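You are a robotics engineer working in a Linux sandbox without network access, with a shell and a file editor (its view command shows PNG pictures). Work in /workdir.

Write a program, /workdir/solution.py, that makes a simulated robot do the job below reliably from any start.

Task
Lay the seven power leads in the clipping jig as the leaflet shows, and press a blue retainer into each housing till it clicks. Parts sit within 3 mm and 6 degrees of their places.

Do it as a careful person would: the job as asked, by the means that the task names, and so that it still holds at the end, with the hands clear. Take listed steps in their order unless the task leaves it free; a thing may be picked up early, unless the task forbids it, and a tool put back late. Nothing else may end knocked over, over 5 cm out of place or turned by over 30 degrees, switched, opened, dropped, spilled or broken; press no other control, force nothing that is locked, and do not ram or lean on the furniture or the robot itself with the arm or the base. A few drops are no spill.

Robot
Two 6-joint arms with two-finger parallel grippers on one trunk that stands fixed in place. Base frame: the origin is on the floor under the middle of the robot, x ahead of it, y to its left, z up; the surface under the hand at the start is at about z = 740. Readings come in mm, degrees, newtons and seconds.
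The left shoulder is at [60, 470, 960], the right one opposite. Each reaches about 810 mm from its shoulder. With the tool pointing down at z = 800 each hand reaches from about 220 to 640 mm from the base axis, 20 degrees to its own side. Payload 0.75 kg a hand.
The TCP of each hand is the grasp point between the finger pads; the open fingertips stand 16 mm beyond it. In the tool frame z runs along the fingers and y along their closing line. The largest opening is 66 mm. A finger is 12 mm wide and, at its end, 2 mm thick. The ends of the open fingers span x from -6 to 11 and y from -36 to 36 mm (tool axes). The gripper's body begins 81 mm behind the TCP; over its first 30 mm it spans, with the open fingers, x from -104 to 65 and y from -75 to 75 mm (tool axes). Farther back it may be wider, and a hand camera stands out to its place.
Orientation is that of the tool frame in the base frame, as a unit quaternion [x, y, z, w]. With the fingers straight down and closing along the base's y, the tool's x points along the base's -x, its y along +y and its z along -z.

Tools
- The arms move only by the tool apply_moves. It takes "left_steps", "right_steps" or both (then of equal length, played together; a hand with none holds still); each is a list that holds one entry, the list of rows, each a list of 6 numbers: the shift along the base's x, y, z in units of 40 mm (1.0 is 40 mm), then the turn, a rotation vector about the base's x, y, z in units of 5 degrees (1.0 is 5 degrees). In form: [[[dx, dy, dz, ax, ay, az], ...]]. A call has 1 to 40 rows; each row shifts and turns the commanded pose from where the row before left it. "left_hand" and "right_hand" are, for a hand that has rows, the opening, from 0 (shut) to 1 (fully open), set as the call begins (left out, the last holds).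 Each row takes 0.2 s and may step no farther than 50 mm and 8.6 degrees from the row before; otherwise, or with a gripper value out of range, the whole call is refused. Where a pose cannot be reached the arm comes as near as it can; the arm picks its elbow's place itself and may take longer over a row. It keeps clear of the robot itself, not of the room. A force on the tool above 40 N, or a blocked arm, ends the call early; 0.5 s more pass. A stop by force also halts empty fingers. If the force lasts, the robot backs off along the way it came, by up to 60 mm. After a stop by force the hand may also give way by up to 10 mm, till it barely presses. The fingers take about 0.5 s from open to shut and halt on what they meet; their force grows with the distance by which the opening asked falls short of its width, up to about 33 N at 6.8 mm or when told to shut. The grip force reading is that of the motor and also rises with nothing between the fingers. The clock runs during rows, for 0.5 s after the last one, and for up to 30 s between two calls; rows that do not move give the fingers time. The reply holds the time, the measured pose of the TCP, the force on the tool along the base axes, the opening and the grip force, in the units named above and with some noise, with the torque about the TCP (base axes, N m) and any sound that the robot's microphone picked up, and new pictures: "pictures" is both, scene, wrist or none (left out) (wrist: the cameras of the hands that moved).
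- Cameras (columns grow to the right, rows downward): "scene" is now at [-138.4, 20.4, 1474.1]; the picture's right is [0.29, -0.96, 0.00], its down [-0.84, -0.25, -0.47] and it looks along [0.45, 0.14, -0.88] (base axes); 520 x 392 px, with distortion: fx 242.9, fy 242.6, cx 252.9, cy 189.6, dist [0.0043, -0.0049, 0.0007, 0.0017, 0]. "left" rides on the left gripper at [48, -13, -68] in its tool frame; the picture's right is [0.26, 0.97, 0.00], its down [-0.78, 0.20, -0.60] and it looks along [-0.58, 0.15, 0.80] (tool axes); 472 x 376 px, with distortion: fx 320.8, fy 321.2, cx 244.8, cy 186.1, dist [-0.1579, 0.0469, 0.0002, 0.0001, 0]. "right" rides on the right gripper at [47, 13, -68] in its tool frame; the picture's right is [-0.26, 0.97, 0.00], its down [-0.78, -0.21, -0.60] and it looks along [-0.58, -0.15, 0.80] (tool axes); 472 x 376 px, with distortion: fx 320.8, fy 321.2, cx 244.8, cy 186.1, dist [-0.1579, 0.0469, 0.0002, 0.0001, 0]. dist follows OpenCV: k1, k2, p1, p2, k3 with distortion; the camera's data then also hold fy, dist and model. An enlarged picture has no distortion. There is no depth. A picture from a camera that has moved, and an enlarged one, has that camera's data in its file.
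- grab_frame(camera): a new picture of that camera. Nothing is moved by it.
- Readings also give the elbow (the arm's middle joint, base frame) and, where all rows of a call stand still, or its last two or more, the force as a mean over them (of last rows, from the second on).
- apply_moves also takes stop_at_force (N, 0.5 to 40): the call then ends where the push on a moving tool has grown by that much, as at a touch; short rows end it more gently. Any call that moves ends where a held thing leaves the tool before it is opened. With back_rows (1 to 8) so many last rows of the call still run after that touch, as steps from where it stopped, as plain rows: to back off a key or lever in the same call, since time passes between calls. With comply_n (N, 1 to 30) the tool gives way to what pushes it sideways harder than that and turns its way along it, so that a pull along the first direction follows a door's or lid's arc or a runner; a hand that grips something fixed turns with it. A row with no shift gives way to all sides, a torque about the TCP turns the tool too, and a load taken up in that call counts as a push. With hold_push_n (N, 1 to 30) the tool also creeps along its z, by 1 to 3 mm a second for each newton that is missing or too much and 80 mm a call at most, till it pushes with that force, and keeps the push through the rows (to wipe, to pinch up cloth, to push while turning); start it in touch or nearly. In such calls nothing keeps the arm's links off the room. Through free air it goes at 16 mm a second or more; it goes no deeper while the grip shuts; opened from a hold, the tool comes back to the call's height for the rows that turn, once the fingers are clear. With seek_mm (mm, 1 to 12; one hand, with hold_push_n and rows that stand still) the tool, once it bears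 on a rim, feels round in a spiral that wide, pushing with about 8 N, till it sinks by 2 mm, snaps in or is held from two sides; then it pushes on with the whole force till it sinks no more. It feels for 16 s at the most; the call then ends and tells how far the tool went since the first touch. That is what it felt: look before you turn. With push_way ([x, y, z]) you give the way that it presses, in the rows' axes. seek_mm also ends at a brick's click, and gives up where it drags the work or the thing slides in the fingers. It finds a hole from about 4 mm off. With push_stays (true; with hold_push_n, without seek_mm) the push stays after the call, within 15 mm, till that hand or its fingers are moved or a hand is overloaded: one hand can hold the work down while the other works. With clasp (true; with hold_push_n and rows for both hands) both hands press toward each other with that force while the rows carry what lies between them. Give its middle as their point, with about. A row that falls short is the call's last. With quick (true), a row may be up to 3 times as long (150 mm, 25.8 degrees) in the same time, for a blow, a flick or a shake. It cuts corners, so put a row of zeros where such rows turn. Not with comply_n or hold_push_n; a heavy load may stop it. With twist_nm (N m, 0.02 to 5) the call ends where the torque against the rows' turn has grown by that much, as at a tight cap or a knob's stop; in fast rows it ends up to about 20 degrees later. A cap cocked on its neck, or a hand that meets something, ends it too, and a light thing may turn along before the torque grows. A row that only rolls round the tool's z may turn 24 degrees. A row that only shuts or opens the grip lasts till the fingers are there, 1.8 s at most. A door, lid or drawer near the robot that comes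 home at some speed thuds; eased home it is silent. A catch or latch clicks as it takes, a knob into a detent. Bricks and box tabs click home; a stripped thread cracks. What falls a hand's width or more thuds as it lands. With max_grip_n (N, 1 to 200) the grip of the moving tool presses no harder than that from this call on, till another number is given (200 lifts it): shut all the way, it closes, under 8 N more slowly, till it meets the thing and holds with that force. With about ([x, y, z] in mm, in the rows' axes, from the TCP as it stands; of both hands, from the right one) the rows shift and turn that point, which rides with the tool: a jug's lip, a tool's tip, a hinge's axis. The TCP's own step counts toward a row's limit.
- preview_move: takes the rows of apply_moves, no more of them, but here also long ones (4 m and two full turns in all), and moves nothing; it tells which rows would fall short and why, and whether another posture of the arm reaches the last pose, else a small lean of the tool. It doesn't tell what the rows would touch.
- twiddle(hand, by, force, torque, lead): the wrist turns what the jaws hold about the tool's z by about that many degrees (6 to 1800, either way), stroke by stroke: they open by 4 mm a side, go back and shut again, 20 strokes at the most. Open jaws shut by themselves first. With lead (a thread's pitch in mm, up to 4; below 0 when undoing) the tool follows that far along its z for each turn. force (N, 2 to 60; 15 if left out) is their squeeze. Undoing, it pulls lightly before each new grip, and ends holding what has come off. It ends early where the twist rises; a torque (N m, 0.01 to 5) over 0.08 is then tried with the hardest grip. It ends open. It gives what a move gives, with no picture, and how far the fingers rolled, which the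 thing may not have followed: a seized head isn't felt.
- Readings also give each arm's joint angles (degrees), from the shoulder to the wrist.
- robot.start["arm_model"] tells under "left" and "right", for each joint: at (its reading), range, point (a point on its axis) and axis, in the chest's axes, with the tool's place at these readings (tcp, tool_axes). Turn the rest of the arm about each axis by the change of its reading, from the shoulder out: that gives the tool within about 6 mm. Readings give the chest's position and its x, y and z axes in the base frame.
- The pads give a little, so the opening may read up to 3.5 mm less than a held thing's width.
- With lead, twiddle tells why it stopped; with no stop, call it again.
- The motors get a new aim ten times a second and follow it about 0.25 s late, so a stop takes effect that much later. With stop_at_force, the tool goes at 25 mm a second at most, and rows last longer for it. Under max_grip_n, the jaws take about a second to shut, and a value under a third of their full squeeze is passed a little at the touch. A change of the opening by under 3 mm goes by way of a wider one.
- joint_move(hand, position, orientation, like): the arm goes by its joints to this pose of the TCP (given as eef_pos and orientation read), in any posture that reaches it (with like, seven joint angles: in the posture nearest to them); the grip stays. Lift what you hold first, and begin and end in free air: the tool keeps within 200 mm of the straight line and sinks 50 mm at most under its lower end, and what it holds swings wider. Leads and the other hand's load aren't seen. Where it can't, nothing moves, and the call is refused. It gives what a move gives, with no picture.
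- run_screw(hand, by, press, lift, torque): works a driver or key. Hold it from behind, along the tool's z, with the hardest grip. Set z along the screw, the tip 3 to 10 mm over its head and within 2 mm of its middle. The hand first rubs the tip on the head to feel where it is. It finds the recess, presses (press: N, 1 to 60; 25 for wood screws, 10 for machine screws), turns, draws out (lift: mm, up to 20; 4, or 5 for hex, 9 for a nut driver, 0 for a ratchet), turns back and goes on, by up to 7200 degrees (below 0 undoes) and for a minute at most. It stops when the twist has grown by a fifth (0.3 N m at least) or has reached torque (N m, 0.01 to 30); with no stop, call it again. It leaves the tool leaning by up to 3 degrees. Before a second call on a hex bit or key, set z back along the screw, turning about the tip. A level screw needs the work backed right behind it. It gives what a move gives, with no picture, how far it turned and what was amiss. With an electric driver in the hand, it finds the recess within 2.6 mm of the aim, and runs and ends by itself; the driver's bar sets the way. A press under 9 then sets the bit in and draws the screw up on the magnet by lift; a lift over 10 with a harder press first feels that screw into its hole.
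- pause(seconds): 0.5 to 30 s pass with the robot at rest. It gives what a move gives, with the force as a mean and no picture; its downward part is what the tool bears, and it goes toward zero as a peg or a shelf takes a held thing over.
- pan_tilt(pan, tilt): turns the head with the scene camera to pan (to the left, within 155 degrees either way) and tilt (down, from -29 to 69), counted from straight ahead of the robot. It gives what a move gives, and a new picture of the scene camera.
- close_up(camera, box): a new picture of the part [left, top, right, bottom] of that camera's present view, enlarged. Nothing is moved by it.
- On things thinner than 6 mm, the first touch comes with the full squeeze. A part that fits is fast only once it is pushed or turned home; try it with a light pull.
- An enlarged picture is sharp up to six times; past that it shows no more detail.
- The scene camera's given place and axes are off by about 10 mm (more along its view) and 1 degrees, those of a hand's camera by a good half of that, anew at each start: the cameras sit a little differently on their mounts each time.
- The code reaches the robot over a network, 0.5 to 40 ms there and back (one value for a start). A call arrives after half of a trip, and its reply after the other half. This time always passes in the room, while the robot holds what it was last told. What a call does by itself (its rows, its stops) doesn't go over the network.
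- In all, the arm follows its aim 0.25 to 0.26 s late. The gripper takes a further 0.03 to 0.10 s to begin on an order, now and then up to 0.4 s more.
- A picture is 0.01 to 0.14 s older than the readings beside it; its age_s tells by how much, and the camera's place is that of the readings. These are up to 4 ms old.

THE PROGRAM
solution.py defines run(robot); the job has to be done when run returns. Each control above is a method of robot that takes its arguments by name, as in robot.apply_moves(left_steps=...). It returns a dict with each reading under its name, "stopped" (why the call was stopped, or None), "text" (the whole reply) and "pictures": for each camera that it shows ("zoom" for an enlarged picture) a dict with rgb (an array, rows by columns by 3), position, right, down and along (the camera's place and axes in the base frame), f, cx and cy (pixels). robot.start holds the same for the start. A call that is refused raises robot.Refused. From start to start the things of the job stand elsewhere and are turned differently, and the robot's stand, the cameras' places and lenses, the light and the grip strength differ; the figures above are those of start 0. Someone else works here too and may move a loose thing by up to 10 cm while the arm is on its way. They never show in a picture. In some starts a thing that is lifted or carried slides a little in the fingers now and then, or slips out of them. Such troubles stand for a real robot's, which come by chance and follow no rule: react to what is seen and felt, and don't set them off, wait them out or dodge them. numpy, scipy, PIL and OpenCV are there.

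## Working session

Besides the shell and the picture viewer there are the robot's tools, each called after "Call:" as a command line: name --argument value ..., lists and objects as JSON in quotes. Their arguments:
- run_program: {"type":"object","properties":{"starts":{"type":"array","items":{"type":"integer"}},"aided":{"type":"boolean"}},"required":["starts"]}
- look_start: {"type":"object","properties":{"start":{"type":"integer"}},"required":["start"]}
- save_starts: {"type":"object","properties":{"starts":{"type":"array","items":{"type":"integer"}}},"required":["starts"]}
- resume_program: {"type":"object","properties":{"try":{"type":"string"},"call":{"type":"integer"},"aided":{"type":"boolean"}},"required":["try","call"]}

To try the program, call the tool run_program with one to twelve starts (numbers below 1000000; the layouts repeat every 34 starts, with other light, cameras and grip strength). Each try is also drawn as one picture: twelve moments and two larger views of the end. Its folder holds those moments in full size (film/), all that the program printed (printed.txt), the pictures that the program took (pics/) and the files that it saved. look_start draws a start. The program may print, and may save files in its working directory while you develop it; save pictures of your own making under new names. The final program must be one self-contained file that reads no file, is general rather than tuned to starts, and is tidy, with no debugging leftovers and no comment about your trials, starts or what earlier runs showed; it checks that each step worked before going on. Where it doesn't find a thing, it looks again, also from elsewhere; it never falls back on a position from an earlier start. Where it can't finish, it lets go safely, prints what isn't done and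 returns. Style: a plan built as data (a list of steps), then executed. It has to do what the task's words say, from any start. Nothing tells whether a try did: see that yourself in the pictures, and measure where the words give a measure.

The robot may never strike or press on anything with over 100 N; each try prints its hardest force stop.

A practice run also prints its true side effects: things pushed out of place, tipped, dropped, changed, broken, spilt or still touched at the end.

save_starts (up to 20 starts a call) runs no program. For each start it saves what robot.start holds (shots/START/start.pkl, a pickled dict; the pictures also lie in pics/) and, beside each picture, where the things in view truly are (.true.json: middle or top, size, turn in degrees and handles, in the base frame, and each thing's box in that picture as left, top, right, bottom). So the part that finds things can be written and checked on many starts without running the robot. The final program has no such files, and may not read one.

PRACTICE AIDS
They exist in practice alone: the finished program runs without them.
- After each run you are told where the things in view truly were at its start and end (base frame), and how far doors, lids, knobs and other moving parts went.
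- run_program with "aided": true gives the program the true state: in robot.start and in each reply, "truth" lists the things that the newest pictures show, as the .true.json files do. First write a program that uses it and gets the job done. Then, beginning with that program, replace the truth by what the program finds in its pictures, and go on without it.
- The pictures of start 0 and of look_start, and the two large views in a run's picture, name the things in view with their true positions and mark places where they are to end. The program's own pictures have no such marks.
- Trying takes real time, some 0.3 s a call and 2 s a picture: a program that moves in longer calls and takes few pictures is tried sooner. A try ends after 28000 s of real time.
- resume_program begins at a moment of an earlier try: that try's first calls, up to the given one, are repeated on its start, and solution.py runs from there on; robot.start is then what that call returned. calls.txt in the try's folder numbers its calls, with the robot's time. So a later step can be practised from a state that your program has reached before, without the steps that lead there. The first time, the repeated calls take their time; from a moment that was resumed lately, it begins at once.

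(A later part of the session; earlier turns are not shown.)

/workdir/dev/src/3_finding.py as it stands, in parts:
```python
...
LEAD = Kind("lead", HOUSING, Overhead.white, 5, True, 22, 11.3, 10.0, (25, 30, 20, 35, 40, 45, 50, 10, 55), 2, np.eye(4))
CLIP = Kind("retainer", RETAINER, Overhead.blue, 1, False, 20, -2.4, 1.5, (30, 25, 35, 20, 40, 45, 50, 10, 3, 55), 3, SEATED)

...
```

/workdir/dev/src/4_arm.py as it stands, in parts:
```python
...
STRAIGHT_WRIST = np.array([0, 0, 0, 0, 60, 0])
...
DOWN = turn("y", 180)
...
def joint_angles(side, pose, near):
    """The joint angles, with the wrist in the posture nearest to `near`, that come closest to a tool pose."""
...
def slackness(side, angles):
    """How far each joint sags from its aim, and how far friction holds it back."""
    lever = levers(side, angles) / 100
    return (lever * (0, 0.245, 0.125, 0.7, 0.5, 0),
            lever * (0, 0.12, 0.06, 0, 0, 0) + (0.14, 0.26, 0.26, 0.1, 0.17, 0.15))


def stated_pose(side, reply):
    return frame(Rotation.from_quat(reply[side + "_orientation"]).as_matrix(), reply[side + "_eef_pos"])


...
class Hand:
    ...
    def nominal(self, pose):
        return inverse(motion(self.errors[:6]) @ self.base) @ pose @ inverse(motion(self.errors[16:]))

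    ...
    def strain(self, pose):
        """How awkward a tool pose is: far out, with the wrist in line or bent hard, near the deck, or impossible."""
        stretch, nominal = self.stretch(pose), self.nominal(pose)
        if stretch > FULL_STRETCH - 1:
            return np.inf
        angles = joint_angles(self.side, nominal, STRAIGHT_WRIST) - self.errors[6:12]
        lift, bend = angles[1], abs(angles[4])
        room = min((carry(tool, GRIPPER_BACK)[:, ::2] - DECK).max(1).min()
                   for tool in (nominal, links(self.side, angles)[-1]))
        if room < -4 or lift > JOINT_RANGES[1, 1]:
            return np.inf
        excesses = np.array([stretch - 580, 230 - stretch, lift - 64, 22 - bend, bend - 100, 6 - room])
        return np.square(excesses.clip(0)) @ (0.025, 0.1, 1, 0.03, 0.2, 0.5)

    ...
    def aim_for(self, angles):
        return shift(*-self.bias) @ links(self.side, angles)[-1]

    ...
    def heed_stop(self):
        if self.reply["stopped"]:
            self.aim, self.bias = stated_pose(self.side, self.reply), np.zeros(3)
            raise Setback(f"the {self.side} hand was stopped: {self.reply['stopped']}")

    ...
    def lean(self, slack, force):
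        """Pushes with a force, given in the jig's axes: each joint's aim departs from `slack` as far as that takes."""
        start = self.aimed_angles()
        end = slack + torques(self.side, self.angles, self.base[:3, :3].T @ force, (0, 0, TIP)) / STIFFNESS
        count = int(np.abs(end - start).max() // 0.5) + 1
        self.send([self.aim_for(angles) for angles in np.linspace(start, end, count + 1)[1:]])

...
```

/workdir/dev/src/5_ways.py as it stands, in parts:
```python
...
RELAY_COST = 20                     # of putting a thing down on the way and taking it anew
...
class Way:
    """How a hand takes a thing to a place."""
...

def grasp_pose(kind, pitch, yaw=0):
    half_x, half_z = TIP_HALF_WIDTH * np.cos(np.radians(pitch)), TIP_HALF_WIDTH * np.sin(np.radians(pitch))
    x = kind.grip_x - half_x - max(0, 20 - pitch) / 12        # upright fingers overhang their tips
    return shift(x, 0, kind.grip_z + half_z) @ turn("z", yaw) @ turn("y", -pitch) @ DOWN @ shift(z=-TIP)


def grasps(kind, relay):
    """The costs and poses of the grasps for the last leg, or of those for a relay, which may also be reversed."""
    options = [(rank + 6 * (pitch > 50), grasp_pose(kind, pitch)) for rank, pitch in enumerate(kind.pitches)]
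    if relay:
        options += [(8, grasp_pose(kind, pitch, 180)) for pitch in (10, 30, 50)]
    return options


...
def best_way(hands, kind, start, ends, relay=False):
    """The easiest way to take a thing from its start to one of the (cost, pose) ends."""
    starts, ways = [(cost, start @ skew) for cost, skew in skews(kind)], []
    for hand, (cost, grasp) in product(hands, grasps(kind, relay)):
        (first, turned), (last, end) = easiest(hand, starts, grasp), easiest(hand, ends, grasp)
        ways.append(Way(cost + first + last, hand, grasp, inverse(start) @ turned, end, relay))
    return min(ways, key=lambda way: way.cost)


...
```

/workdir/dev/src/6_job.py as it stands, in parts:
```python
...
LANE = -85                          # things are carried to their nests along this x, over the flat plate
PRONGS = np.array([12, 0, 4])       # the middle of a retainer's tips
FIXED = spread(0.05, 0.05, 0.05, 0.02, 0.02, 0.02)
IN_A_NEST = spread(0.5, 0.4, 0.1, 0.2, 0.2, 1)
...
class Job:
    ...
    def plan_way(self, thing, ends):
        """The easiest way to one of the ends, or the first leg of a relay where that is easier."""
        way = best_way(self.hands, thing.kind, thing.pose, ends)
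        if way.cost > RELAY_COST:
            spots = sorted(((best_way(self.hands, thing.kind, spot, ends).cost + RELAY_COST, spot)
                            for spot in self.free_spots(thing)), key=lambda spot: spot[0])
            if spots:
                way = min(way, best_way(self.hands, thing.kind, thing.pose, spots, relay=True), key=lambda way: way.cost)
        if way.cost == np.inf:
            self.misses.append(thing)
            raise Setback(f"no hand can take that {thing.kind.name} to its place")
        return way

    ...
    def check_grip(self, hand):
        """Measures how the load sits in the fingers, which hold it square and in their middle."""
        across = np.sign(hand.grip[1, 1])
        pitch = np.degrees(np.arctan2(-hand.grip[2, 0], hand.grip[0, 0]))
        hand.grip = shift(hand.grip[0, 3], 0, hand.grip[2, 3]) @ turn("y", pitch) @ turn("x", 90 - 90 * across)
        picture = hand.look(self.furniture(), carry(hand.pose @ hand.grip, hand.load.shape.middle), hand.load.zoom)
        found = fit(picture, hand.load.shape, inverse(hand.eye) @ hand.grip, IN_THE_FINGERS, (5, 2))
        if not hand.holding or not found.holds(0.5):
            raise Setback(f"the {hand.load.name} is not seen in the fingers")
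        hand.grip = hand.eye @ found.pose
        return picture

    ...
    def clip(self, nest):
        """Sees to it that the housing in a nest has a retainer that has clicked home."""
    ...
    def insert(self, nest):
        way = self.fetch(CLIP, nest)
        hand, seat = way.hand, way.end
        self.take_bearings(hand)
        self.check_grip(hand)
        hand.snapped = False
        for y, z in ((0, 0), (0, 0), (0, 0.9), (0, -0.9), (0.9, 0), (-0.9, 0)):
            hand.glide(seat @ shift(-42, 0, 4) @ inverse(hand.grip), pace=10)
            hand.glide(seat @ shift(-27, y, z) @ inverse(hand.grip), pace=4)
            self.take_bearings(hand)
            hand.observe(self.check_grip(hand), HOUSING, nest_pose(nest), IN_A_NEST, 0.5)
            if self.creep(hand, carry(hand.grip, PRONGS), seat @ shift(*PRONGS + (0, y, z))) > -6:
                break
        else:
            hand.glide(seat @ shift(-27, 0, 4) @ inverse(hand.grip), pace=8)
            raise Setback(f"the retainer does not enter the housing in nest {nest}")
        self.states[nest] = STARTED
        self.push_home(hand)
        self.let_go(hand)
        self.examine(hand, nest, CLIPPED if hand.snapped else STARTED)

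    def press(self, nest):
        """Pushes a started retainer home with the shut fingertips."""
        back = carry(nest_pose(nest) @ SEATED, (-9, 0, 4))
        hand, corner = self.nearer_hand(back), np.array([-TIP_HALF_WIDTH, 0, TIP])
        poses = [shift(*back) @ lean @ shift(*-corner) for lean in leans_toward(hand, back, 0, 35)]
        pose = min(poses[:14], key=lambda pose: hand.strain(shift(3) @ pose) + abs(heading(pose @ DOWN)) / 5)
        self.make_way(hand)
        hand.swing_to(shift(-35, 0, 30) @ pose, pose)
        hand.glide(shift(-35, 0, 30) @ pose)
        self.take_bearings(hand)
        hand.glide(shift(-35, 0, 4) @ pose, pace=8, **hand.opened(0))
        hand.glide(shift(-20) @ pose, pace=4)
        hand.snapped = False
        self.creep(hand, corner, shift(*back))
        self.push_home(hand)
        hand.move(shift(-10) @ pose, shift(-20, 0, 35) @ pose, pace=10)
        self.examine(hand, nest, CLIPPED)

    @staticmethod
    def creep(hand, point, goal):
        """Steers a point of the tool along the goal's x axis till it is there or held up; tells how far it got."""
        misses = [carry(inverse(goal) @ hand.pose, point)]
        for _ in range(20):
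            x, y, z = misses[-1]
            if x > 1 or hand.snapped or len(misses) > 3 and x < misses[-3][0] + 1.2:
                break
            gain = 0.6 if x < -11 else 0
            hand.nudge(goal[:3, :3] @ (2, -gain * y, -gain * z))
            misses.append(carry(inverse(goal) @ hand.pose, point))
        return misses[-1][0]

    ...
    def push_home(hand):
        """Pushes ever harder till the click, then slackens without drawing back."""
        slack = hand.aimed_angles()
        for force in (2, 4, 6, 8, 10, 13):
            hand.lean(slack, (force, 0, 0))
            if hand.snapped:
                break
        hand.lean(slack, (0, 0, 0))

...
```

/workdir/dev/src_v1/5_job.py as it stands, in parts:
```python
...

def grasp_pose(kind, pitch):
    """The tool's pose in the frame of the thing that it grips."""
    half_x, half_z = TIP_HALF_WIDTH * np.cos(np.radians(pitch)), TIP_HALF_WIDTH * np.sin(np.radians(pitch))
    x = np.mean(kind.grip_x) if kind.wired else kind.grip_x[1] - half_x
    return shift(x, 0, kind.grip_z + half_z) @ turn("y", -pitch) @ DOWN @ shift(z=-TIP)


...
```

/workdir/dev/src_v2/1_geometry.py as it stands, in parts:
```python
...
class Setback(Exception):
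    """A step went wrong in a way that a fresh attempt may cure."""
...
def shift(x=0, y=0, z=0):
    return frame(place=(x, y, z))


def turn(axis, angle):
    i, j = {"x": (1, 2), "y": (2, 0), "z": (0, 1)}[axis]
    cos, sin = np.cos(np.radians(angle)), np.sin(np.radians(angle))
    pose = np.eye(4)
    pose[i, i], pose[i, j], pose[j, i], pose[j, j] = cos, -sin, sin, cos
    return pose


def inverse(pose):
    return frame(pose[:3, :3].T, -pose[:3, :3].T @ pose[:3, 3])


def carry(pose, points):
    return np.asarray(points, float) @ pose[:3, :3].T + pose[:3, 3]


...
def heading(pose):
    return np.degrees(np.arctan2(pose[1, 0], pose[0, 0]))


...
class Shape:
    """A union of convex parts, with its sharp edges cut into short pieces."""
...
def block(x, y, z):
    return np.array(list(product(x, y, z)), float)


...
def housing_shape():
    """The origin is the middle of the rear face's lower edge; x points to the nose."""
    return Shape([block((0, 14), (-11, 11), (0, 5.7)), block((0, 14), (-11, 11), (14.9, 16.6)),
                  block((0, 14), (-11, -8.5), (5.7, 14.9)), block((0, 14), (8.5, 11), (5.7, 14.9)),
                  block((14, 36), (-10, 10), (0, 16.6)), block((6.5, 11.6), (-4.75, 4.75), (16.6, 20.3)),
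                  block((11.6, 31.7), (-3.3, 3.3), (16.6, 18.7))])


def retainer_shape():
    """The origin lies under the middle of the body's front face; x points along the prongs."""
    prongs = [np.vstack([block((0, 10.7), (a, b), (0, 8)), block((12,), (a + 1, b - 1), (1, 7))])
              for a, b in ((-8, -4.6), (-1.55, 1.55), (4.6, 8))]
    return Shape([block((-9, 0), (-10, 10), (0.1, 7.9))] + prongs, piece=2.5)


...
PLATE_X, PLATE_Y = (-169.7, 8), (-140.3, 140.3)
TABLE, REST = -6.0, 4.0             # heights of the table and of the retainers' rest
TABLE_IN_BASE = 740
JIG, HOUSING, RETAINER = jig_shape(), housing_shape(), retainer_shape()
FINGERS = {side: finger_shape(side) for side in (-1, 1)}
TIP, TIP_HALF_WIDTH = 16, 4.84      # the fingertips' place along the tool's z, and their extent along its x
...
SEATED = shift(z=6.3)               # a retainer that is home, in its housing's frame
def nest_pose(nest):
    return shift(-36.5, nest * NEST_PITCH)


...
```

```bash
cd /workdir/dev; cp -r src src_v3; python3 - <<'EOF'
import re
def sub(path, old, new, count=1):
    s=open(path).read(); assert old in s,(path,old); open(path,'w').write(s.replace(old,new,count))
g='src/1_geometry.py'
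sub(g,'''    return Shape([block((0, 14), (-11, 11), (0, 5.7)), block((0, 14), (-11, 11), (14.9, 16.6)),
                  block((0, 14), (-11, -8.5), (5.7, 14.9)), block((0, 14), (8.5, 11), (5.7, 14.9)),
                  block((14, 36), (-10, 10), (0, 16.6)), block((6.5, 11.6), (-4.75, 4.75), (16.6, 20.3)),
                  block((11.6, 31.7), (-3.3, 3.3), (16.6, 18.7))])''',
'''    return Shape([block((0, 13.2), (-11, 11), (0, 5.7)), block((0, 13.2), (-11, 11), (14.9, 16.75)),
                  block((0, 13.2), (-11, -8.5), (5.7, 14.9)), block((0, 13.2), (8.5, 11), (5.7, 14.9)),
                  block((13.2, 35.7), (-10, 10), (0, 16.75)), block((6.8, 11.55), (-4.75, 4.75), (16.75, 20.2)),
                  block((11.55, 32), (-3.2, 3.2), (16.75, 18.8))])''')
sub(g,'''    prongs = [np.vstack([block((0, 10.7), (a, b), (0, 8)), block((12,), (a + 1, b - 1), (1, 7))])
              for a, b in ((-8, -4.6), (-1.55, 1.55), (4.6, 8))]
    return Shape([block((-9, 0), (-10, 10), (0.1, 7.9))] + prongs, piece=2.5)''',
'''    prongs = [np.vstack([block((0, 10.9), (a, b), (-0.1, 8.1)), block((PRONGS[0],), (a + 1.1, b - 1.1), (1.8, 6.2))])
              for a, b in ((-8, -4.5), (-1.5, 1.5), (4.5, 8))]
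    return Shape([block((HEEL[0], 0), (-10, 10), (0.05, 7.95))] + prongs, piece=2.5)''')
sub(g,'TABLE, REST = -6.0, 4.0 ','TABLE, REST = -8.0, 2.0 ')
sub(g,'JIG, HOUSING, RETAINER =','''PRONGS, HEEL = np.array([12.6, 0, 4]), np.array([-8.5, 0, 4])       # the middles of a retainer's two ends
JIG, HOUSING, RETAINER =''')
sub(g,'shift(-36.5, nest','shift(-36.2, nest')
f='src/3_finding.py'
sub(f,"20, -2.4, 1.5, (30, 25, 35, 20, 40, 45, 50, 10, 3, 55), 3, SEATED)","20, -3.3, 1.2, (25, 20, 30, 35, 40, 45, 50, 10, 3, -4, 55), 3, SEATED)")
a='src/4_arm.py'
sub(a,'''        lift, bend = angles[1], abs(angles[4])''','''        lift, bend, spin = angles[1], abs(angles[4]), abs(angles[5])''')
sub(a,'''        excesses = np.array([stretch - 580, 230 - stretch, lift - 64, 22 - bend, bend - 100, 6 - room])
        return np.square(excesses.clip(0)) @ (0.025, 0.1, 1, 0.03, 0.2, 0.5)''',
'''        excesses = np.array([stretch - 580, 230 - stretch, lift - 64, 22 - bend, bend - 100, spin - 135, 6 - room])
        return np.square(excesses.clip(0)) @ (0.025, 0.1, 1, 0.03, 0.2, 0.2, 0.5)

    def winds_up(self, start, end):
        """Whether the short way round between two tool poses leads across the last joint's stop."""
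        first, last = (joint_angles(self.side, self.nominal(pose), STRAIGHT_WRIST) for pose in (start, end))
        return abs(heading(inverse(start @ DOWN) @ end @ DOWN)) > 30 and abs(first[5] - last[5]) > 170''')
sub(a,'''        if self.reply["stopped"]:
            self.aim, self.bias = stated_pose(self.side, self.reply), np.zeros(3)
            raise Setback(f"the {self.side} hand was stopped: {self.reply['stopped']}")''',
'''        reason = self.reply["stopped"] or next((key for key in self.reply if "out of reach" in key), None)
        if reason:
            self.bias = np.zeros(3)
            self.aim = self.aim_for(self.angles - slackness(self.side, self.angles)[0])
            raise Setback(f"the {self.side} hand was stopped: {reason}")''')
w='src/5_ways.py'
sub(w,'''def grasps(kind, relay):
    """The costs and poses of the grasps for the last leg, or of those for a relay, which may also be reversed."""
    options = [(rank + 6 * (pitch > 50), grasp_pose(kind, pitch)) for rank, pitch in enumerate(kind.pitches)]
    if relay:
        options += [(8, grasp_pose(kind, pitch, 180)) for pitch in (10, 30, 50)]
    return options
''','''def grasps(kind):
    return [(rank + 6 * (pitch > 50), grasp_pose(kind, pitch)) for rank, pitch in enumerate(kind.pitches)]
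''')
sub(w,'def grasp_pose(kind, pitch, yaw=0):','def grasp_pose(kind, pitch):')
sub(w,' @ turn("z", yaw) @ turn("y", -pitch) @ DOWN @ shift(z=-TIP)',' @ turn("y", -pitch) @ DOWN @ shift(z=-TIP)')
sub(w,'product(hands, grasps(kind, relay))','product(hands, grasps(kind))')
sub(w,'''        ways.append(Way(cost + first + last, hand, grasp, inverse(start) @ turned, end, relay))''',
'''        cost += np.inf if hand.winds_up(turned @ grasp, end @ grasp) else first + last
        ways.append(Way(cost, hand, grasp, inverse(start) @ turned, end, relay))''')
j='src/6_job.py'
sub(j,"PRONGS = np.array([12, 0, 4])       # the middle of a retainer's tips\n","")
sub(j,'''        across = np.sign(hand.grip[1, 1])
''','')
sub(j,' @ turn("y", pitch) @ turn("x", 90 - 90 * across)',' @ turn("y", pitch)')
sub(j,'''            spots = sorted(((best_way(self.hands, thing.kind, spot, ends).cost + RELAY_COST, spot)
''','''            spots = sorted(((best_way(self.hands, thing.kind, spot, ends).cost + RELAY_COST + abs(heading(spot)) / 20, spot)
''')
sub(j,"seat @ shift(*PRONGS + (0, y, z))) > -6:","seat @ shift(*PRONGS + (0, y, z)), -11) > -6:")
sub(j,"back = carry(nest_pose(nest) @ SEATED, (-9, 0, 4))","back = carry(nest_pose(nest) @ SEATED, HEEL + (0, 0, 1))")
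sub(j,"self.creep(hand, corner, shift(*back))","self.creep(hand, corner, shift(*back), -3)")
sub(j,'''    def creep(hand, point, goal):
        """Steers a point of the tool along the goal's x axis till it is there or held up; tells how far it got."""''',
'''    def creep(hand, point, goal, free):
        """Moves a point of the tool along the goal's x axis till it is there or held up; tells how far it got.

        It is steered back to that axis as long as its x is below `free`.
        """''')
sub(j,"if x > 1 or hand.snapped","if x > 0.3 or hand.snapped")
sub(j,"gain = 0.6 if x < -11 else 0","gain = 0.6 if x < free else 0")
sub(j,'''        for force in (2, 4, 6, 8, 10, 13):
            hand.lean(slack, (force, 0, 0))
            if hand.snapped:
                break
''','''        for force in (1.5, 3, 5, 7, 10):
            if not hand.snapped:
                hand.lean(slack, (force, 0, 0))
''')
EOF
grep -n "hand.grip = shift" -B3 -A3 src/6_job.py; ./build.sh; wc ../solution.py
```

```text
237-    def check_grip(self, hand):
238-        """Measures how the load sits in the fingers, which hold it square and in their middle."""
239-        pitch = np.degrees(np.arctan2(-hand.grip[2, 0], hand.grip[0, 0]))
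240:        hand.grip = shift(hand.grip[0, 3], 0, hand.grip[2, 3]) @ turn("y", pitch)
241-        picture = hand.look(self.furniture(), carry(hand.pose @ hand.grip, hand.load.shape.middle), hand.load.zoom)
242-        found = fit(picture, hand.load.shape, inverse(hand.eye) @ hand.grip, IN_THE_FINGERS, (5, 2))
243-        if not hand.holding or not found.holds(0.5):
 1489  8592 74224 ../solution.py
```

Call:
run_program --starts '[5,6,13,0]'

```text
start 5: the program ran to its end; ended at 601 s after 573 calls; force stops 0; side effects: none; picture: runs/020_start5/film.png
truly, at the start (base frame, mm): power lead middle [445.0, 333.0, 750.0], turned -90.0 degrees; power lead middle [393.0, 411.0, 750.0], turned -57.0 degrees; power lead middle [511.0, 403.0, 750.0], turned -80.0 degrees; power lead middle [473.0, -34.0, 750.0], turned -99.0 degrees; power lead middle [575.0, -44.0, 750.0], turned -66.0 degrees; power lead middle [659.0, -88.0, 750.0], turned -64.0 degrees; power lead middle [452.0, -160.0, 750.0], turned -91.0 degrees; power lead retainer middle [311.0, 197.0, 754.0], turned -85.0 degrees; power lead retainer middle [312.0, 158.0, 754.0], turned -89.0 degrees; power lead retainer middle [313.0, 117.0, 754.0], turned -85.0 degrees; power lead retainer middle [314.0, 78.0, 754.0], turned -88.0 degrees; power lead retainer middle [315.0, 37.0, 754.0], turned -85.0 degrees; power lead retainer middle [317.0, -3.0, 754.0], turned -86.0 degrees; power lead retainer middle [318.0, -41.0, 754.0], turned -94.0 degrees; pink lead small plug middle [401.0, 514.0, 746.0], turned -90.0 degrees; pink lead large plug middle [450.0, 544.0, 747.0], turned -90.0 degrees
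truly, at the end (base frame, mm): power lead middle [527.0, 185.0, 758.0], turned -90.0 degrees; power lead middle [527.0, 265.0, 758.0], turned -90.0 degrees; power lead middle [527.0, 225.0, 758.0], turned -90.0 degrees; power lead middle [526.0, 145.0, 758.0], turned -93.0 degrees; power lead middle [527.0, 105.0, 758.0], turned -90.0 degrees; power lead middle [527.0, 65.0, 758.0], turned -90.0 degrees; power lead middle [527.0, 25.0, 758.0], turned -90.0 degrees; power lead retainer middle [522.0, 185.0, 758.0], turned -90.0 degrees; power lead retainer middle [521.0, 145.0, 759.0], turned -93.0 degrees; power lead retainer middle [522.0, 105.0, 759.0], turned -90.0 degrees; power lead retainer middle [522.0, 65.0, 759.0], turned -90.0 degrees; power lead retainer middle [522.0, 25.0, 758.0], turned -90.0 degrees; pink test lead middle [348.0, 532.0, 743.0]; pink lead small plug middle [401.0, 514.0, 746.0], turned -90.0 degrees; orange lead small plug middle [401.0, 593.0, 746.0], turned -90.0 degrees; pink lead large plug middle [450.0, 544.0, 747.0], turned -90.0 degrees
examined 0 3 
 586.3 inspect -1 call 559
 588.6   mv l tip [-64.3 -19.6  45. ] err [-1.1  0.2  0. ] b [0.4 0.7 0.4] F [-4.  5.  2.] w 52.9
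 589.5    fit#232 call 562 jig sup 0.90/367 d [-0.24 -0.11 -0.05 -0.02  0.01 -0.  ] chi 0.6
 589.5    fit#233 call 563 hou sup 1.00/63 d [ 0.03 -0.05  0.14 -0.04 -0.53 -0.01] chi 0.2
 589.5    fit#234 call 563 ret sup 1.00/26 d [ 0.68  0.01 -0.12 -0.12 -3.34 -0.08] chi 1.7
 589.5 examined -1 3 
 589.5 inspect -2 call 563
 592.0   mv l tip [-63.2 -59.5  45.1] err [-0.   0.3  0.1] b [0.4 0.7 0.4] F [-6.  8.  1.] w 52.9
 592.9    fit#235 call 566 jig sup 0.88/301 d [ 0.1   0.17 -0.04  0.01 -0.01  0.02] chi 0.4
 592.9    fit#236 call 567 hou sup 1.00/57 d [ 0.19 -0.18  0.1   0.03 -0.54  0.08] chi 0.3
 592.9    fit#237 call 567 ret sup 0.92/26 d [ 0.65  0.07 -0.1  -0.2  -3.17  0.13] chi 1.6
 592.9 examined -2 3 
 592.9 inspect -3 call 567
 595.4   mv l tip [ -63.4 -100.5   44.8] err [-0.3 -0.7 -0.2] b [0.4 0.7 0.4] F [-8.  9.  2.] w 52.9
 596.3    fit#238 call 570 jig sup 0.84/238 d [ 0.09 -0.19  0.19  0.02 -0.01 -0.07] chi 0.6
 596.3    fit#239 call 571 hou sup 1.00/64 d [-0.01 -0.24  0.2  -0.02 -0.44  0.07] chi 0.3
 596.3    fit#240 call 571 ret sup 0.92/26 d [ 0.65  0.05 -0.1  -0.17 -3.14  0.11] chi 1.6
 596.3 examined -3 3 
 598.6   mv l tip [ -63.  -101.5   80.7] err [ 0.4 -1.   0.7] b [0.4 0.7 0.4] F [ 4. -5. -5.] w 52.9
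 600.7 left errors [-16.45  -0.03  -0.16   0.02  -0.04  -0.1   -0.61   0.06   0.02  -0.1   -0.81   5.22   0.02  -0.08   0.06   0.04   3.38  -0.03  -1.14   0.01  -0.5    0.39]
 600.7 right errors [-12.03  -4.58   0.32  -0.02  -0.03  -0.91  -0.99  -0.15   0.24   2.     3.12  -2.52  -0.     0.04  -0.23  -0.38   0.24  -0.65   1.24   0.11  -0.29  -0.18]
 600.7 END {-3: 3, -2: 3, -1: 3, 0: 3, 1: 3, 2: 3, 3: 3} calls 573

start 6: the program ran to its end; ended at 597 s after 569 calls; force stops 0; side effects: none; picture: runs/020_start6/film.png
truly, at the start (base frame, mm): power lead middle [546.0, 207.0, 750.0], turned -92.0 degrees; power lead middle [381.0, 318.0, 750.0], turned -110.0 degrees; power lead middle [571.0, 335.0, 750.0], turned -114.0 degrees; power lead middle [500.0, -122.0, 750.0], turned -68.0 degrees; power lead middle [449.0, -199.0, 750.0], turned -77.0 degrees; power lead middle [588.0, -196.0, 750.0], turned -75.0 degrees; power lead middle [461.0, -275.0, 750.0], turned -89.0 degrees; power lead retainer middle [331.0, 90.0, 754.0], turned -95.0 degrees; power lead retainer middle [325.0, 51.0, 754.0], turned -100.0 degrees; power lead retainer middle [319.0, 11.0, 754.0], turned -96.0 degrees; power lead retainer middle [313.0, -28.0, 754.0], turned -99.0 degrees; power lead retainer middle [307.0, -68.0, 754.0], turned -96.0 degrees; power lead retainer middle [301.0, -107.0, 754.0], turned -97.0 degrees; power lead retainer middle [295.0, -146.0, 754.0], turned -105.0 degrees; retainer rest middle [313.0, -28.0, 745.0], turned -99.0 degrees; pink lead small plug middle [401.0, 414.0, 746.0], turned -90.0 degrees
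truly, at the end (base frame, mm): power lead middle [527.0, 85.0, 758.0], turned -90.0 degrees; power lead middle [527.0, 125.0, 758.0], turned -90.0 degrees; power lead middle [527.0, 165.0, 758.0], turned -90.0 degrees; power lead middle [527.0, 45.0, 758.0], turned -90.0 degrees; power lead middle [527.0, 5.0, 758.0], turned -90.0 degrees; power lead middle [527.0, -35.0, 758.0], turned -90.0 degrees; power lead middle [527.0, -75.0, 758.0], turned -90.0 degrees; power lead retainer middle [522.0, 125.0, 758.0], turned -90.0 degrees; power lead retainer middle [522.0, 85.0, 759.0], turned -90.0 degrees; power lead retainer middle [522.0, 45.0, 758.0], turned -90.0 degrees; power lead retainer middle [522.0, 5.0, 758.0], turned -90.0 degrees; power lead retainer middle [522.0, -35.0, 758.0], turned -90.0 degrees; power lead retainer middle [522.0, -75.0, 759.0], turned -90.0 degrees; orange test lead middle [348.0, 511.0, 743.0]; pink test lead middle [348.0, 432.0, 743.0]; orange lead small plug middle [401.0, 493.0, 746.0], turned -90.0 degrees
1 -29.1  46.2] err [0.8 0.  1.2] b [-0.2  0.2 -0.1] F [-8. 11.  2.] w 52.9
 580.5    fit#226 call 555 jig sup 0.94/308 d [ 0.15 -0.07  0.26 -0.02 -0.03 -0.04] chi 0.5
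 580.5    fit#227 call 556 hou sup 0.96/70 d [ 0.36 -0.2  -0.01 -0.06 -0.4  -0.02] chi 0.3
 580.5    fit#228 call 556 ret sup 0.96/26 d [ 0.58 -0.04 -0.04  0.03 -3.42  0.3 ] chi 1.7
 580.5 examined -1 3 
 580.5 inspect -2 call 556
 583.0   mv l tip [-65.3 -30.6  79.8] err [-0.1 -1.4 -0.2] b [-0.2  0.2 -0.1] F [ 3. -1. -6.] w 52.9
 588.8   mv r tip [-66.7 -90.7  45.8] err [-0.9  1.3  0.8] b [0. 0. 0.] F [2. 2. 3.] w 52.9
 589.8    fit#229 call 562 jig sup 0.80/247 d [-0.09 -0.19 -0.28 -0.04  0.03 -0.02] chi 0.5
 589.8    fit#230 call 563 hou sup 0.99/79 d [-0.25  0.62  0.69  0.22 -0.56 -0.05] chi 0.8
 589.8    fit#231 call 563 ret sup 0.96/26 d [ 0.57  0.19 -0.01 -0.19 -2.99 -0.5 ] chi 1.6
 589.8 examined -2 3 
 589.8 inspect -3 call 563
 592.3   mv r tip [ -65.7 -131.4   45.3] err [0.1 0.6 0.3] b [0. 0. 0.] F [ 9. 10. -4.] w 52.9
 593.2    fit#232 call 566 jig sup 0.74/169 d [ 0.11  0.13  0.17  0.01 -0.02  0.01] chi 0.3
 593.2    fit#233 call 567 hou sup 0.99/75 d [-0.32  0.22  0.25 -0.08 -2.37 -0.04] chi 0.7
 593.2    fit#234 call 567 ret sup 1.00/26 d [ 0.65 -0.21 -0.02  0.12 -3.46  0.45] chi 1.8
 593.2 examined -3 3 
 595.5   mv r tip [ -65.9 -131.6   80.6] err [-0.2 -0.2  0.6] b [0. 0. 0.] F [ 1.  0. -4.] w 52.9
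 597.3 left errors [ 4.04  2.64 -1.72 -0.05 -0.01 -0.22  0.16  0.03 -0.38 -1.05  3.73  2.91 -0.    0.15 -0.29  0.12  3.6   0.96  1.28  0.46 -0.3   0.2 ]
 597.3 right errors [-12.72   0.07  -0.81  -0.    -0.04  -0.37   0.     0.41  -0.87   0.67  -0.06  -2.96  -0.11   0.15   0.17   0.35   0.99   0.71   1.16   0.13  -0.02  -0.2 ]
 597.3 END {-3: 3, -2: 3, -1: 3, 0: 3, 1: 3, 2: 3, 3: 3} calls 569

start 13: the program ran to its end; ended at 590 s after 563 calls; force stops 0; side effects: none; picture: runs/020_start13/film.png
truly, at the start (base frame, mm): power lead middle [442.0, 236.0, 750.0], turned -87.0 degrees; power lead middle [491.0, 280.0, 750.0], turned -98.0 degrees; power lead middle [394.0, 324.0, 750.0], turned -88.0 degrees; power lead middle [602.0, -71.0, 750.0], turned -59.0 degrees; power lead middle [405.0, -168.0, 750.0], turned -108.0 degrees; power lead middle [481.0, -231.0, 750.0], turned -118.0 degrees; power lead middle [376.0, -275.0, 750.0], turned -102.0 degrees; power lead retainer middle [234.0, 196.0, 754.0], turned -79.0 degrees; power lead retainer middle [238.0, 157.0, 754.0], turned -84.0 degrees; power lead retainer middle [243.0, 117.0, 754.0], turned -80.0 degrees; power lead retainer middle [248.0, 78.0, 754.0], turned -83.0 degrees; power lead retainer middle [253.0, 37.0, 754.0], turned -80.0 degrees; power lead retainer middle [258.0, -2.0, 754.0], turned -81.0 degrees; power lead retainer middle [262.0, -40.0, 754.0], turned -89.0 degrees; retainer rest middle [248.0, 78.0, 745.0], turned -83.0 degrees; pink lead small plug middle [351.0, 414.0, 746.0], turned -90.0 degrees
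truly, at the end (base frame, mm): power lead middle [477.0, 85.0, 758.0], turned -90.0 degrees; power lead middle [477.0, 125.0, 758.0], turned -90.0 degrees; power lead middle [477.0, 165.0, 758.0], turned -91.0 degrees; power lead middle [477.0, 45.0, 758.0], turned -89.0 degrees; power lead middle [477.0, 5.0, 758.0], turned -90.0 degrees; power lead middle [477.0, -35.0, 758.0], turned -90.0 degrees; power lead middle [477.0, -75.0, 758.0], turned -90.0 degrees; power lead retainer middle [472.0, 165.0, 758.0], turned -91.0 degrees; power lead retainer middle [472.0, 125.0, 758.0], turned -90.0 degrees; power lead retainer middle [472.0, 85.0, 758.0], turned -90.0 degrees; power lead retainer middle [472.0, 45.0, 758.0], turned -89.0 degrees; power lead retainer middle [472.0, 5.0, 758.0], turned -90.0 degrees; power lead retainer middle [472.0, -75.0, 758.0], turned -90.0 degrees; power lead retainer middle [472.0, -35.0, 758.0], turned -90.0 degrees; orange lead small plug middle [351.0, 493.0, 746.0], turned -90.0 degrees; orange test lead middle [298.0, 511.0, 743.0]
  mv l tip [-74.3 -24.5  45.8] err [ 1.5 -0.1  0.8] b [-0.7  0.4 -0.5] F [-6. 11.  0.] w 52.8
 574.0    fit#234 call 549 jig sup 0.80/268 d [ 0.46 -0.08  0.02 -0.05 -0.05  0.01] chi 0.9
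 574.0    fit#235 call 550 hou sup 0.96/79 d [-0.34  0.66  0.47  0.2  -0.41  0.03] chi 0.8
 574.0    fit#236 call 550 ret sup 0.96/26 d [ 0.39  0.15  0.01 -0.14 -2.64 -0.49] chi 1.4
 574.0 examined -1 3 
 574.0 inspect -2 call 550
 576.2   mv l tip [-74.1 -26.   80.2] err [ 0.4 -1.2  0.2] b [-0.7  0.4 -0.5] F [ 1.  0. -5.] w 52.8
 581.6   mv r tip [-79.4 -90.2  42.2] err [-1.2 -1.6 -2.8] b [0. 0. 0.] F [-2. -3.  3.] w 52.8
 582.5    fit#237 call 556 jig sup 0.88/201 d [-0.21  0.07  0.01  0.01  0.01  0.  ] chi 0.3
 582.5    fit#238 call 557 hou sup 0.96/74 d [ 0.28  0.47  0.11 -0.04 -0.43 -0.05] chi 0.5
 582.5    fit#239 call 557 ret sup 0.96/26 d [ 0.7   0.03 -0.11 -0.12 -3.29  0.04] chi 1.7
 582.5 examined -2 3 
 582.5 inspect -3 call 557
 584.7   mv r tip [ -78.1 -128.4   44.7] err [ 0.   0.2 -0.3] b [0. 0. 0.] F [ 6.  9. -5.] w 52.8
 585.6    fit#240 call 560 jig sup 0.86/155 d [ 0.13  0.09  0.26  0.   -0.02 -0.  ] chi 0.4
 585.6    fit#241 call 561 hou sup 0.96/76 d [ 0.05 -0.29  0.36  0.15 -0.4   0.38] chi 0.4
 585.6    fit#242 call 561 ret sup 0.96/26 d [ 0.56 -0.06 -0.04  0.04 -3.22  0.3 ] chi 1.6
 585.6 examined -3 3 
 587.9   mv r tip [ -77.3 -127.9   81.6] err [0.7 0.7 1.6] b [0. 0. 0.] F [ 2.  3. -4.] w 52.8
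 589.7 left errors [-0.59  3.18  0.45  0.02 -0.    0.02  0.13 -0.05  0.11 -0.73 -0.62  0.88 -0.09  0.05 -0.12  0.04  3.04  1.14 -0.3  -0.35  0.24  0.04]
 589.7 right errors [ 3.93  0.98  0.02  0.01  0.   -0.25 -0.62 -0.22  0.02  2.05  1.02 -0.37  0.01 -0.03  0.14  0.12  2.36  0.1   1.    0.36 -0.48 -0.01]
 589.7 END {-3: 3, -2: 3, -1: 3, 0: 3, 1: 3, 2: 3, 3: 3} calls 563

start 0: the program ran to its end; ended at 682 s after 645 calls; force stops 0; side effects: none; picture: runs/020_start0/film.png
truly, at the start (base frame, mm): power lead middle [525.0, 306.0, 750.0], turned -87.0 degrees; power lead middle [467.0, 411.0, 750.0], turned -92.0 degrees; power lead middle [602.0, 449.0, 750.0], turned -121.0 degrees; power lead middle [545.0, -40.0, 750.0], turned -95.0 degrees; power lead middle [532.0, -86.0, 750.0], turned -99.0 degrees; power lead middle [661.0, -152.0, 750.0], turned -108.0 degrees; power lead middle [536.0, -165.0, 750.0], turned -83.0 degrees; power lead retainer middle [406.0, 211.0, 754.0], turned -98.0 degrees; power lead retainer middle [398.0, 172.0, 754.0], turned -102.0 degrees; power lead retainer middle [390.0, 132.0, 754.0], turned -99.0 degrees; power lead retainer middle [383.0, 94.0, 754.0], turned -101.0 degrees; power lead retainer middle [375.0, 54.0, 754.0], turned -99.0 degrees; power lead retainer middle [367.0, 15.0, 754.0], turned -100.0 degrees; power lead retainer middle [359.0, -23.0, 754.0], turned -107.0 degrees; retainer rest middle [382.0, 94.0, 745.0], turned -101.0 degrees; pink lead small plug middle [451.0, 514.0, 746.0], turned -90.0 degrees
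truly, at the end (base frame, mm): power lead middle [577.0, 185.0, 758.0], turned -90.0 degrees; power lead middle [577.0, 225.0, 758.0], turned -90.0 degrees; power lead middle [577.0, 265.0, 758.0], turned -90.0 degrees; power lead middle [577.0, 145.0, 758.0], turned -90.0 degrees; power lead middle [577.0, 105.0, 758.0], turned -90.0 degrees; power lead middle [577.0, 65.0, 758.0], turned -91.0 degrees; power lead middle [576.0, 25.0, 758.0], turned -90.0 degrees; power lead retainer middle [572.0, 185.0, 758.0], turned -90.0 degrees; power lead retainer middle [572.0, 145.0, 759.0], turned -90.0 degrees; power lead retainer middle [572.0, 105.0, 758.0], turned -90.0 degrees; power lead retainer middle [572.0, 65.0, 759.0], turned -91.0 degrees; power lead retainer middle [572.0, 25.0, 759.0], turned -90.0 degrees; pink test lead middle [398.0, 532.0, 743.0]; pink lead small plug middle [451.0, 514.0, 746.0], turned -90.0 degrees; orange test lead middle [398.0, 611.0, 743.0]; orange lead small plug middle [451.0, 593.0, 746.0], turned -90.0 degrees
.8
 668.1 examined 0 3 
 668.1 inspect -1 call 631
 670.4   mv l tip [-79.9 -26.   46.2] err [ 0.2 -0.2  1.2] b [ 0.3  0.3 -0.2] F [-8.  7.  1.] w 53.0
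 671.3    fit#254 call 634 jig sup 0.89/219 d [-0.06 -0.13 -0.14 -0.01 -0.01 -0.03] chi 0.4
 671.3    fit#255 call 635 hou sup 0.97/75 d [ 0.09 -0.21  0.11  0.06 -0.45  0.11] chi 0.3
 671.3    fit#256 call 635 ret sup 1.00/26 d [ 0.81  0.   -0.17 -0.09 -3.64  0.08] chi 1.9
 671.3 examined -1 3 
 671.3 inspect -2 call 635
 673.5   mv l tip [-79.2 -66.   46.8] err [ 0.9 -0.2  1.8] b [ 0.3  0.3 -0.2] F [-8.  8.  2.] w 53.0
 674.5    fit#257 call 638 jig sup 0.86/213 d [ 0.09 -0.17  0.24 -0.04 -0.05  0.01] chi 0.5
 674.5    fit#258 call 639 hou sup 0.97/75 d [-0.03  0.28  0.14 -0.01 -1.69 -0.55] chi 0.6
 674.5    fit#259 call 639 ret sup 1.00/26 d [ 0.72  0.01 -0.17 -0.1  -3.45  0.15] chi 1.8
 674.5 examined -2 3 
 674.5 inspect -3 call 639
 676.7   mv l tip [ -80.6 -105.4   45.3] err [-0.5  0.5  0.3] b [ 0.3  0.3 -0.2] F [-9. 10.  2.] w 53.0
 677.6    fit#260 call 642 jig sup 0.79/216 d [ 0.04  0.06  0.09  0.01 -0.02 -0.02] chi 0.3
 677.6    fit#261 call 643 hou sup 0.96/71 d [-0.18  0.34  0.07  0.16 -0.93 -0.37] chi 0.5
 677.6    fit#262 call 643 ret sup 1.00/26 d [ 0.67  0.07 -0.15 -0.31 -3.15  0.76] chi 1.7
 677.6 examined -3 3 
 679.9   mv l tip [ -80.9 -106.8   82. ] err [-0.3 -1.3  2. ] b [ 0.3  0.3 -0.2] F [ 5. -6. -4.] w 53.0
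 682.1 left errors [ 27.65 -10.13   0.59  -0.03   0.05  -0.6   -0.58   0.38  -0.34   2.78   1.98   2.72  -0.19   0.12   0.19   0.05   2.49   0.4    0.16  -0.17   0.44   0.18]
 682.1 right errors [14.37  6.89 -0.03 -0.02 -0.01  0.07 -0.37  0.25  0.37 -3.17  0.23  1.13 -0.18  0.02  0.21 -0.08 -0.49 -0.07  1.34  0.22 -0.32  0.1 ]
 682.1 END {-3: 3, -2: 3, -1: 3, 0: 3, 1: 3, 2: 3, 3: 3} calls 645
```

```bash
cd /workdir; cp -r dev/src dev/src_v4; for s in 5 6 13 0; do echo == $s; grep -E '^[a-z_]+: |!!|EXPECTED|RELAY|press|False|Trace' runs/020_start$s/printed.txt | grep -v 'heard snap' | cut -c1-170; grep -c 'heard snap' runs/020_start$s/printed.txt; done
```

```text
== 5
 154.5 approach right lead [  12. -192.   -8.    0.    0.   21.] cost 21.0 grasp [  0. -30.   0.] skew 0 end [ -85. -120.    0.    0.    0.    0.] RELAY stretch 562 580 c
 214.5 approach right lead [  95. -236.   -8.    0.    0.   21.] cost 24.0 grasp [  0. -40.   0.] skew 0 end [ -85. -120.    0.    0.    0.    0.] RELAY stretch 570 565 c
7
== 6
 163.1 approach right lead [ -62. -170.   -8.    0.    0.   17.] cost 20.0 grasp [  0. -25.   0.] skew 0 end [-85. -50.   0.   0.   0.   0.] RELAY stretch 483 573 call 13
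 314.8   !! heard pop
 319.5 press -3 call 273
8
== 13
 320.0 approach right retainer [-256.   -8.    2.    0.    0.    7.] cost 29.0 grasp [0. 4. 0.] skew 0 end [-107. -211.   -8.    0.    0.    0.] RELAY stretch 545 461 cal
 390.3    spotted [-260.15   41.91   -0.04    0.18   -0.55    7.76] False
 395.3    spotted [-264.97   81.77    0.01    0.21   -0.59   10.06] False
 400.4    spotted [-270.2   122.28    0.18    0.15   -0.51    5.88] False
 405.4    spotted [-274.66  162.02    0.11    0.21   -0.54   10.95] False
7
== 0
 157.5 approach right lead [ -81. -231.   -8.    0.    0.   -9.] cost 40.8 grasp [  0. -50.   0.] skew 0 end [ -85. -120.    0.    0.    0.    0.] RELAY stretch 516 581 c
 213.3 approach right lead [  52. -296.   -8.    0.    0.  -17.] cost 57.2 grasp [  0. -50.   0.] skew 8 end [ -85. -120.    0.    0.    0.    0.] RELAY stretch 564 581 c
 273.5 approach right lead [ -77. -311.   -8.    0.    0.    4.] cost 45.8 grasp [  0. -50.   0.] skew 0 end [ -85. -120.    0.    0.    0.    0.] RELAY stretch 434 581 c
clip: the left hand's camera does not show the jig
clip: the left hand's camera does not show the jig
7
```

View /workdir/runs/020_start5/film.png

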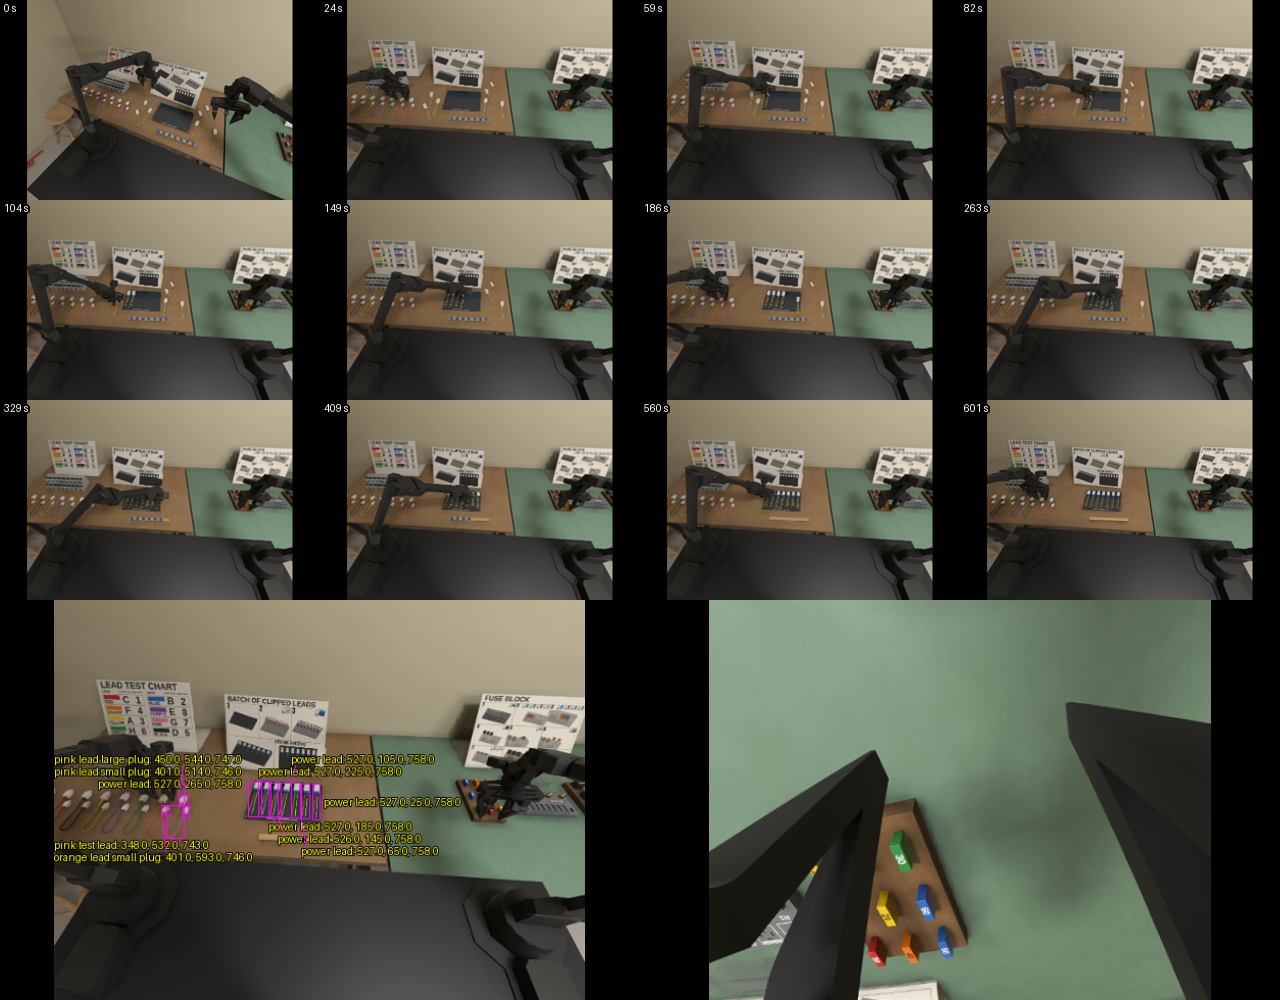

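```bash
cd /workdir; grep -n -B14 -A12 'heard pop' runs/020_start6/printed.txt | cut -c1-170; echo; grep -n -B5 'does not show the jig' runs/020_start0/printed.txt | cut -c1-170
```

```text
288- 304.5   nudge [ 2.  -0.1  0.6] tip [ -60.  -119.7    9.6] F [-8. -9.  2.] held [ -54.  -119.7    6.2   -0.4    0.1   -0.1]
289- 305.2   nudge [ 2.  -0.2  0.1] tip [ -57.9 -119.6   10.3] F [-8. -9.  3.] held [ -51.9 -119.6    7.    -0.4    0.1   -0. ]
290- 306.0   nudge [ 2.  -0.2 -0.4] tip [ -54.9 -119.8    9.4] F [-8. -8.  2.] held [ -48.9 -119.9    6.    -0.4    0.1   -0.1]
291- 306.7   nudge [ 2.  -0.1  0.2] tip [ -53.3 -120.2    9.2] F [-8. -9.  2.] held [ -47.2 -120.2    5.8   -0.4    0.1   -0.1]
292- 307.4   nudge [2.  0.1 0.3] tip [ -51.4 -120.1    9.6] F [-9. -9.  2.] held [ -45.3 -120.2    6.2   -0.4    0.1   -0.2]
293- 308.2   nudge [2. 0. 0.] tip [ -48.9 -119.9    9.1] F [-8. -9.  2.] held [ -42.9 -119.9    5.8   -0.4    0.1   -0. ]
294- 308.9   nudge [2. 0. 0.] tip [ -47.9 -119.9    9.8] F [-8. -9.  2.] held [ -41.9 -119.9    6.5   -0.5    0.     0. ]
295- 309.6   nudge [2. 0. 0.] tip [ -45.  -120.2    9.3] F [-8. -9.  2.] held [ -39.  -120.2    5.9   -0.4    0.1   -0. ]
296- 310.4   nudge [2. 0. 0.] tip [ -44.  -119.8    9.7] F [ -9. -10.   4.] held [ -38.  -119.9    6.3   -0.4    0.1   -0.1]
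297- 311.1   nudge [2. 0. 0.] tip [ -41.8 -120.     8.8] F [-9. -9.  3.] held [ -35.7 -120.1    5.4   -0.4    0.2   -0.1]
298- 311.8   lean 1.5 tip [ -41.8 -120.1    8.8] F [-8. -7.  2.] held [ -35.7 -120.1    5.4   -0.6    0.3    0.4]
299- 312.6   lean 3 tip [ -41.1 -119.9    8.9] F [-6. -3.  2.] held [ -35.1 -119.9    5.5   -0.4    0.2    0.3]
300- 313.5   !! heard snap
301- 313.5   lean 5 tip [ -41.  -119.9    9. ] F [-12.  -7.   1.] held [ -34.9 -119.9    5.6   -0.4    0.3    0.4]
302: 314.8   !! heard pop
303- 314.8   lean 0 tip [ -41.7 -120.     8.9] F [-8. -7.  2.] held [ -35.7 -120.     5.5   -0.6    0.3    0.2]
304- 318.3   mv r tip [ -58.2 -119.3   45.2] err [0.1 0.5 0. ] b [ 0.  -0.4 -0.3] F [ 9. 10. -4.] w 34.0
305- 319.5    fit#117 call 272 jig sup 0.78/232 d [ 0.32  0.31  0.13  0.03 -0.02  0.  ] chi 0.8
306- 319.5    fit#118 call 273 hou sup 0.96/100 d [ 0.25  0.16  0.07 -0.51 -0.31 -0.11] chi 0.3
307- 319.5    fit#119 call 273 ret sup 0.71/45 d [-2.07 -0.02 -0.09  0.03 -2.08 -0.81] chi 1.3
308- 319.5 examined -3 2 
309- 319.5 press -3 call 273
310- 321.6   mv r tip [ -59.3 -119.5   80.3] err [-0.5  0.6  0.3] b [ 0.1 -0.1 -0.2] F [ 1.  0. -5.] w 52.9
311- 324.2   mv r tip [ -84.2 -120.5   37.9] err [-0.6 -0.5 -0.7] b [0. 0. 0.] F [ 1. -0.  3.] w 52.9
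312- 324.2    fit#120 call 277 jig sup 0.79/233 d [ 0.14  0.56  0.33  0.09 -0.02 -0.  ] chi 0.6
313- 326.5   mv r tip [ -85.3 -122.6   10.7] err [-1.7 -2.6 -1.8] b [-0.3 -0.3 -0.3] F [-3. -4.  3.] w 0.0
314- 328.0   mv r tip [ -68.5 -118.2    9.2] err [0.2 1.8 0.7] b [-1.2 -1.8 -1.3] F [-5. -7.  3.] w 0.0

334- 351.2   mv l tip [-254.3 -165.5    4.6] err [-0.2  0.3  0.5] b [ 0.1 -0.3 -0. ] F [-3.  6.  4.] w 29.6
335- 354.4   mv l tip [-254.6 -165.4   31. ] err [-0.8  1.1 -2.3] b [-0.  -0.1  0.2] F [ 2. -6. -5.] w 18.7 held [-247.5 -167.8   25.8    0.7    1.3  -17.5]
336- 354.4    fit#127 call 298 ret sup 0.98/53 d [-0.64  0.27  0.26 -0.35  0.31 -0.04] chi 0.8
337- 357.9   mv l tip [ -90.3 -120.4   34.6] err [ 1.7 -0.1  2. ] b [-0.5  0.5 -1.1] F [-7. 10.  4.] w 18.7 held [ -83.3 -120.2   30.    -0.2    0.    -0.1]
338- 357.9    fit#128 call 300 jig sup 0.73/11 d [ 0.86 -1.55  1.   -0.19 -0.16 -0.15] chi 1.1
339:clip: the left hand's camera does not show the jig
--
364- 382.7   mv l tip [-253.2 -168.9    4. ] err [ 0.4 -0.7  0.4] b [-0.2  0.1 -0.6] F [ 3. -8. -4.] w 29.6
365- 385.9   mv l tip [-255.4 -166.7   30. ] err [-0.9  3.1 -2.8] b [ 0.1 -0.3 -0.3] F [ 2. -3. -6.] w 18.7 held [-249.  -168.1   25.4    0.9    1.   -17.7]
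366- 385.9    fit#135 call 325 ret sup 1.00/53 d [ 0.25  0.12  0.33 -1.14  0.59 -0.27] chi 0.9
367- 389.4   mv l tip [ -91.  -122.1   33.9] err [ 0.9 -1.9  1.9] b [-0.4  1.3 -1.9] F [-7. 10.  3.] w 18.7 held [ -84.1 -121.9   29.9   -0.1    0.1   -0.2]
368- 389.4    fit#136 call 327 jig sup 0.82/11 d [ 0.07 -1.94 -0.4  -0.23  0.   -0.16] chi 0.8
369:clip: the left hand's camera does not show the jig
```

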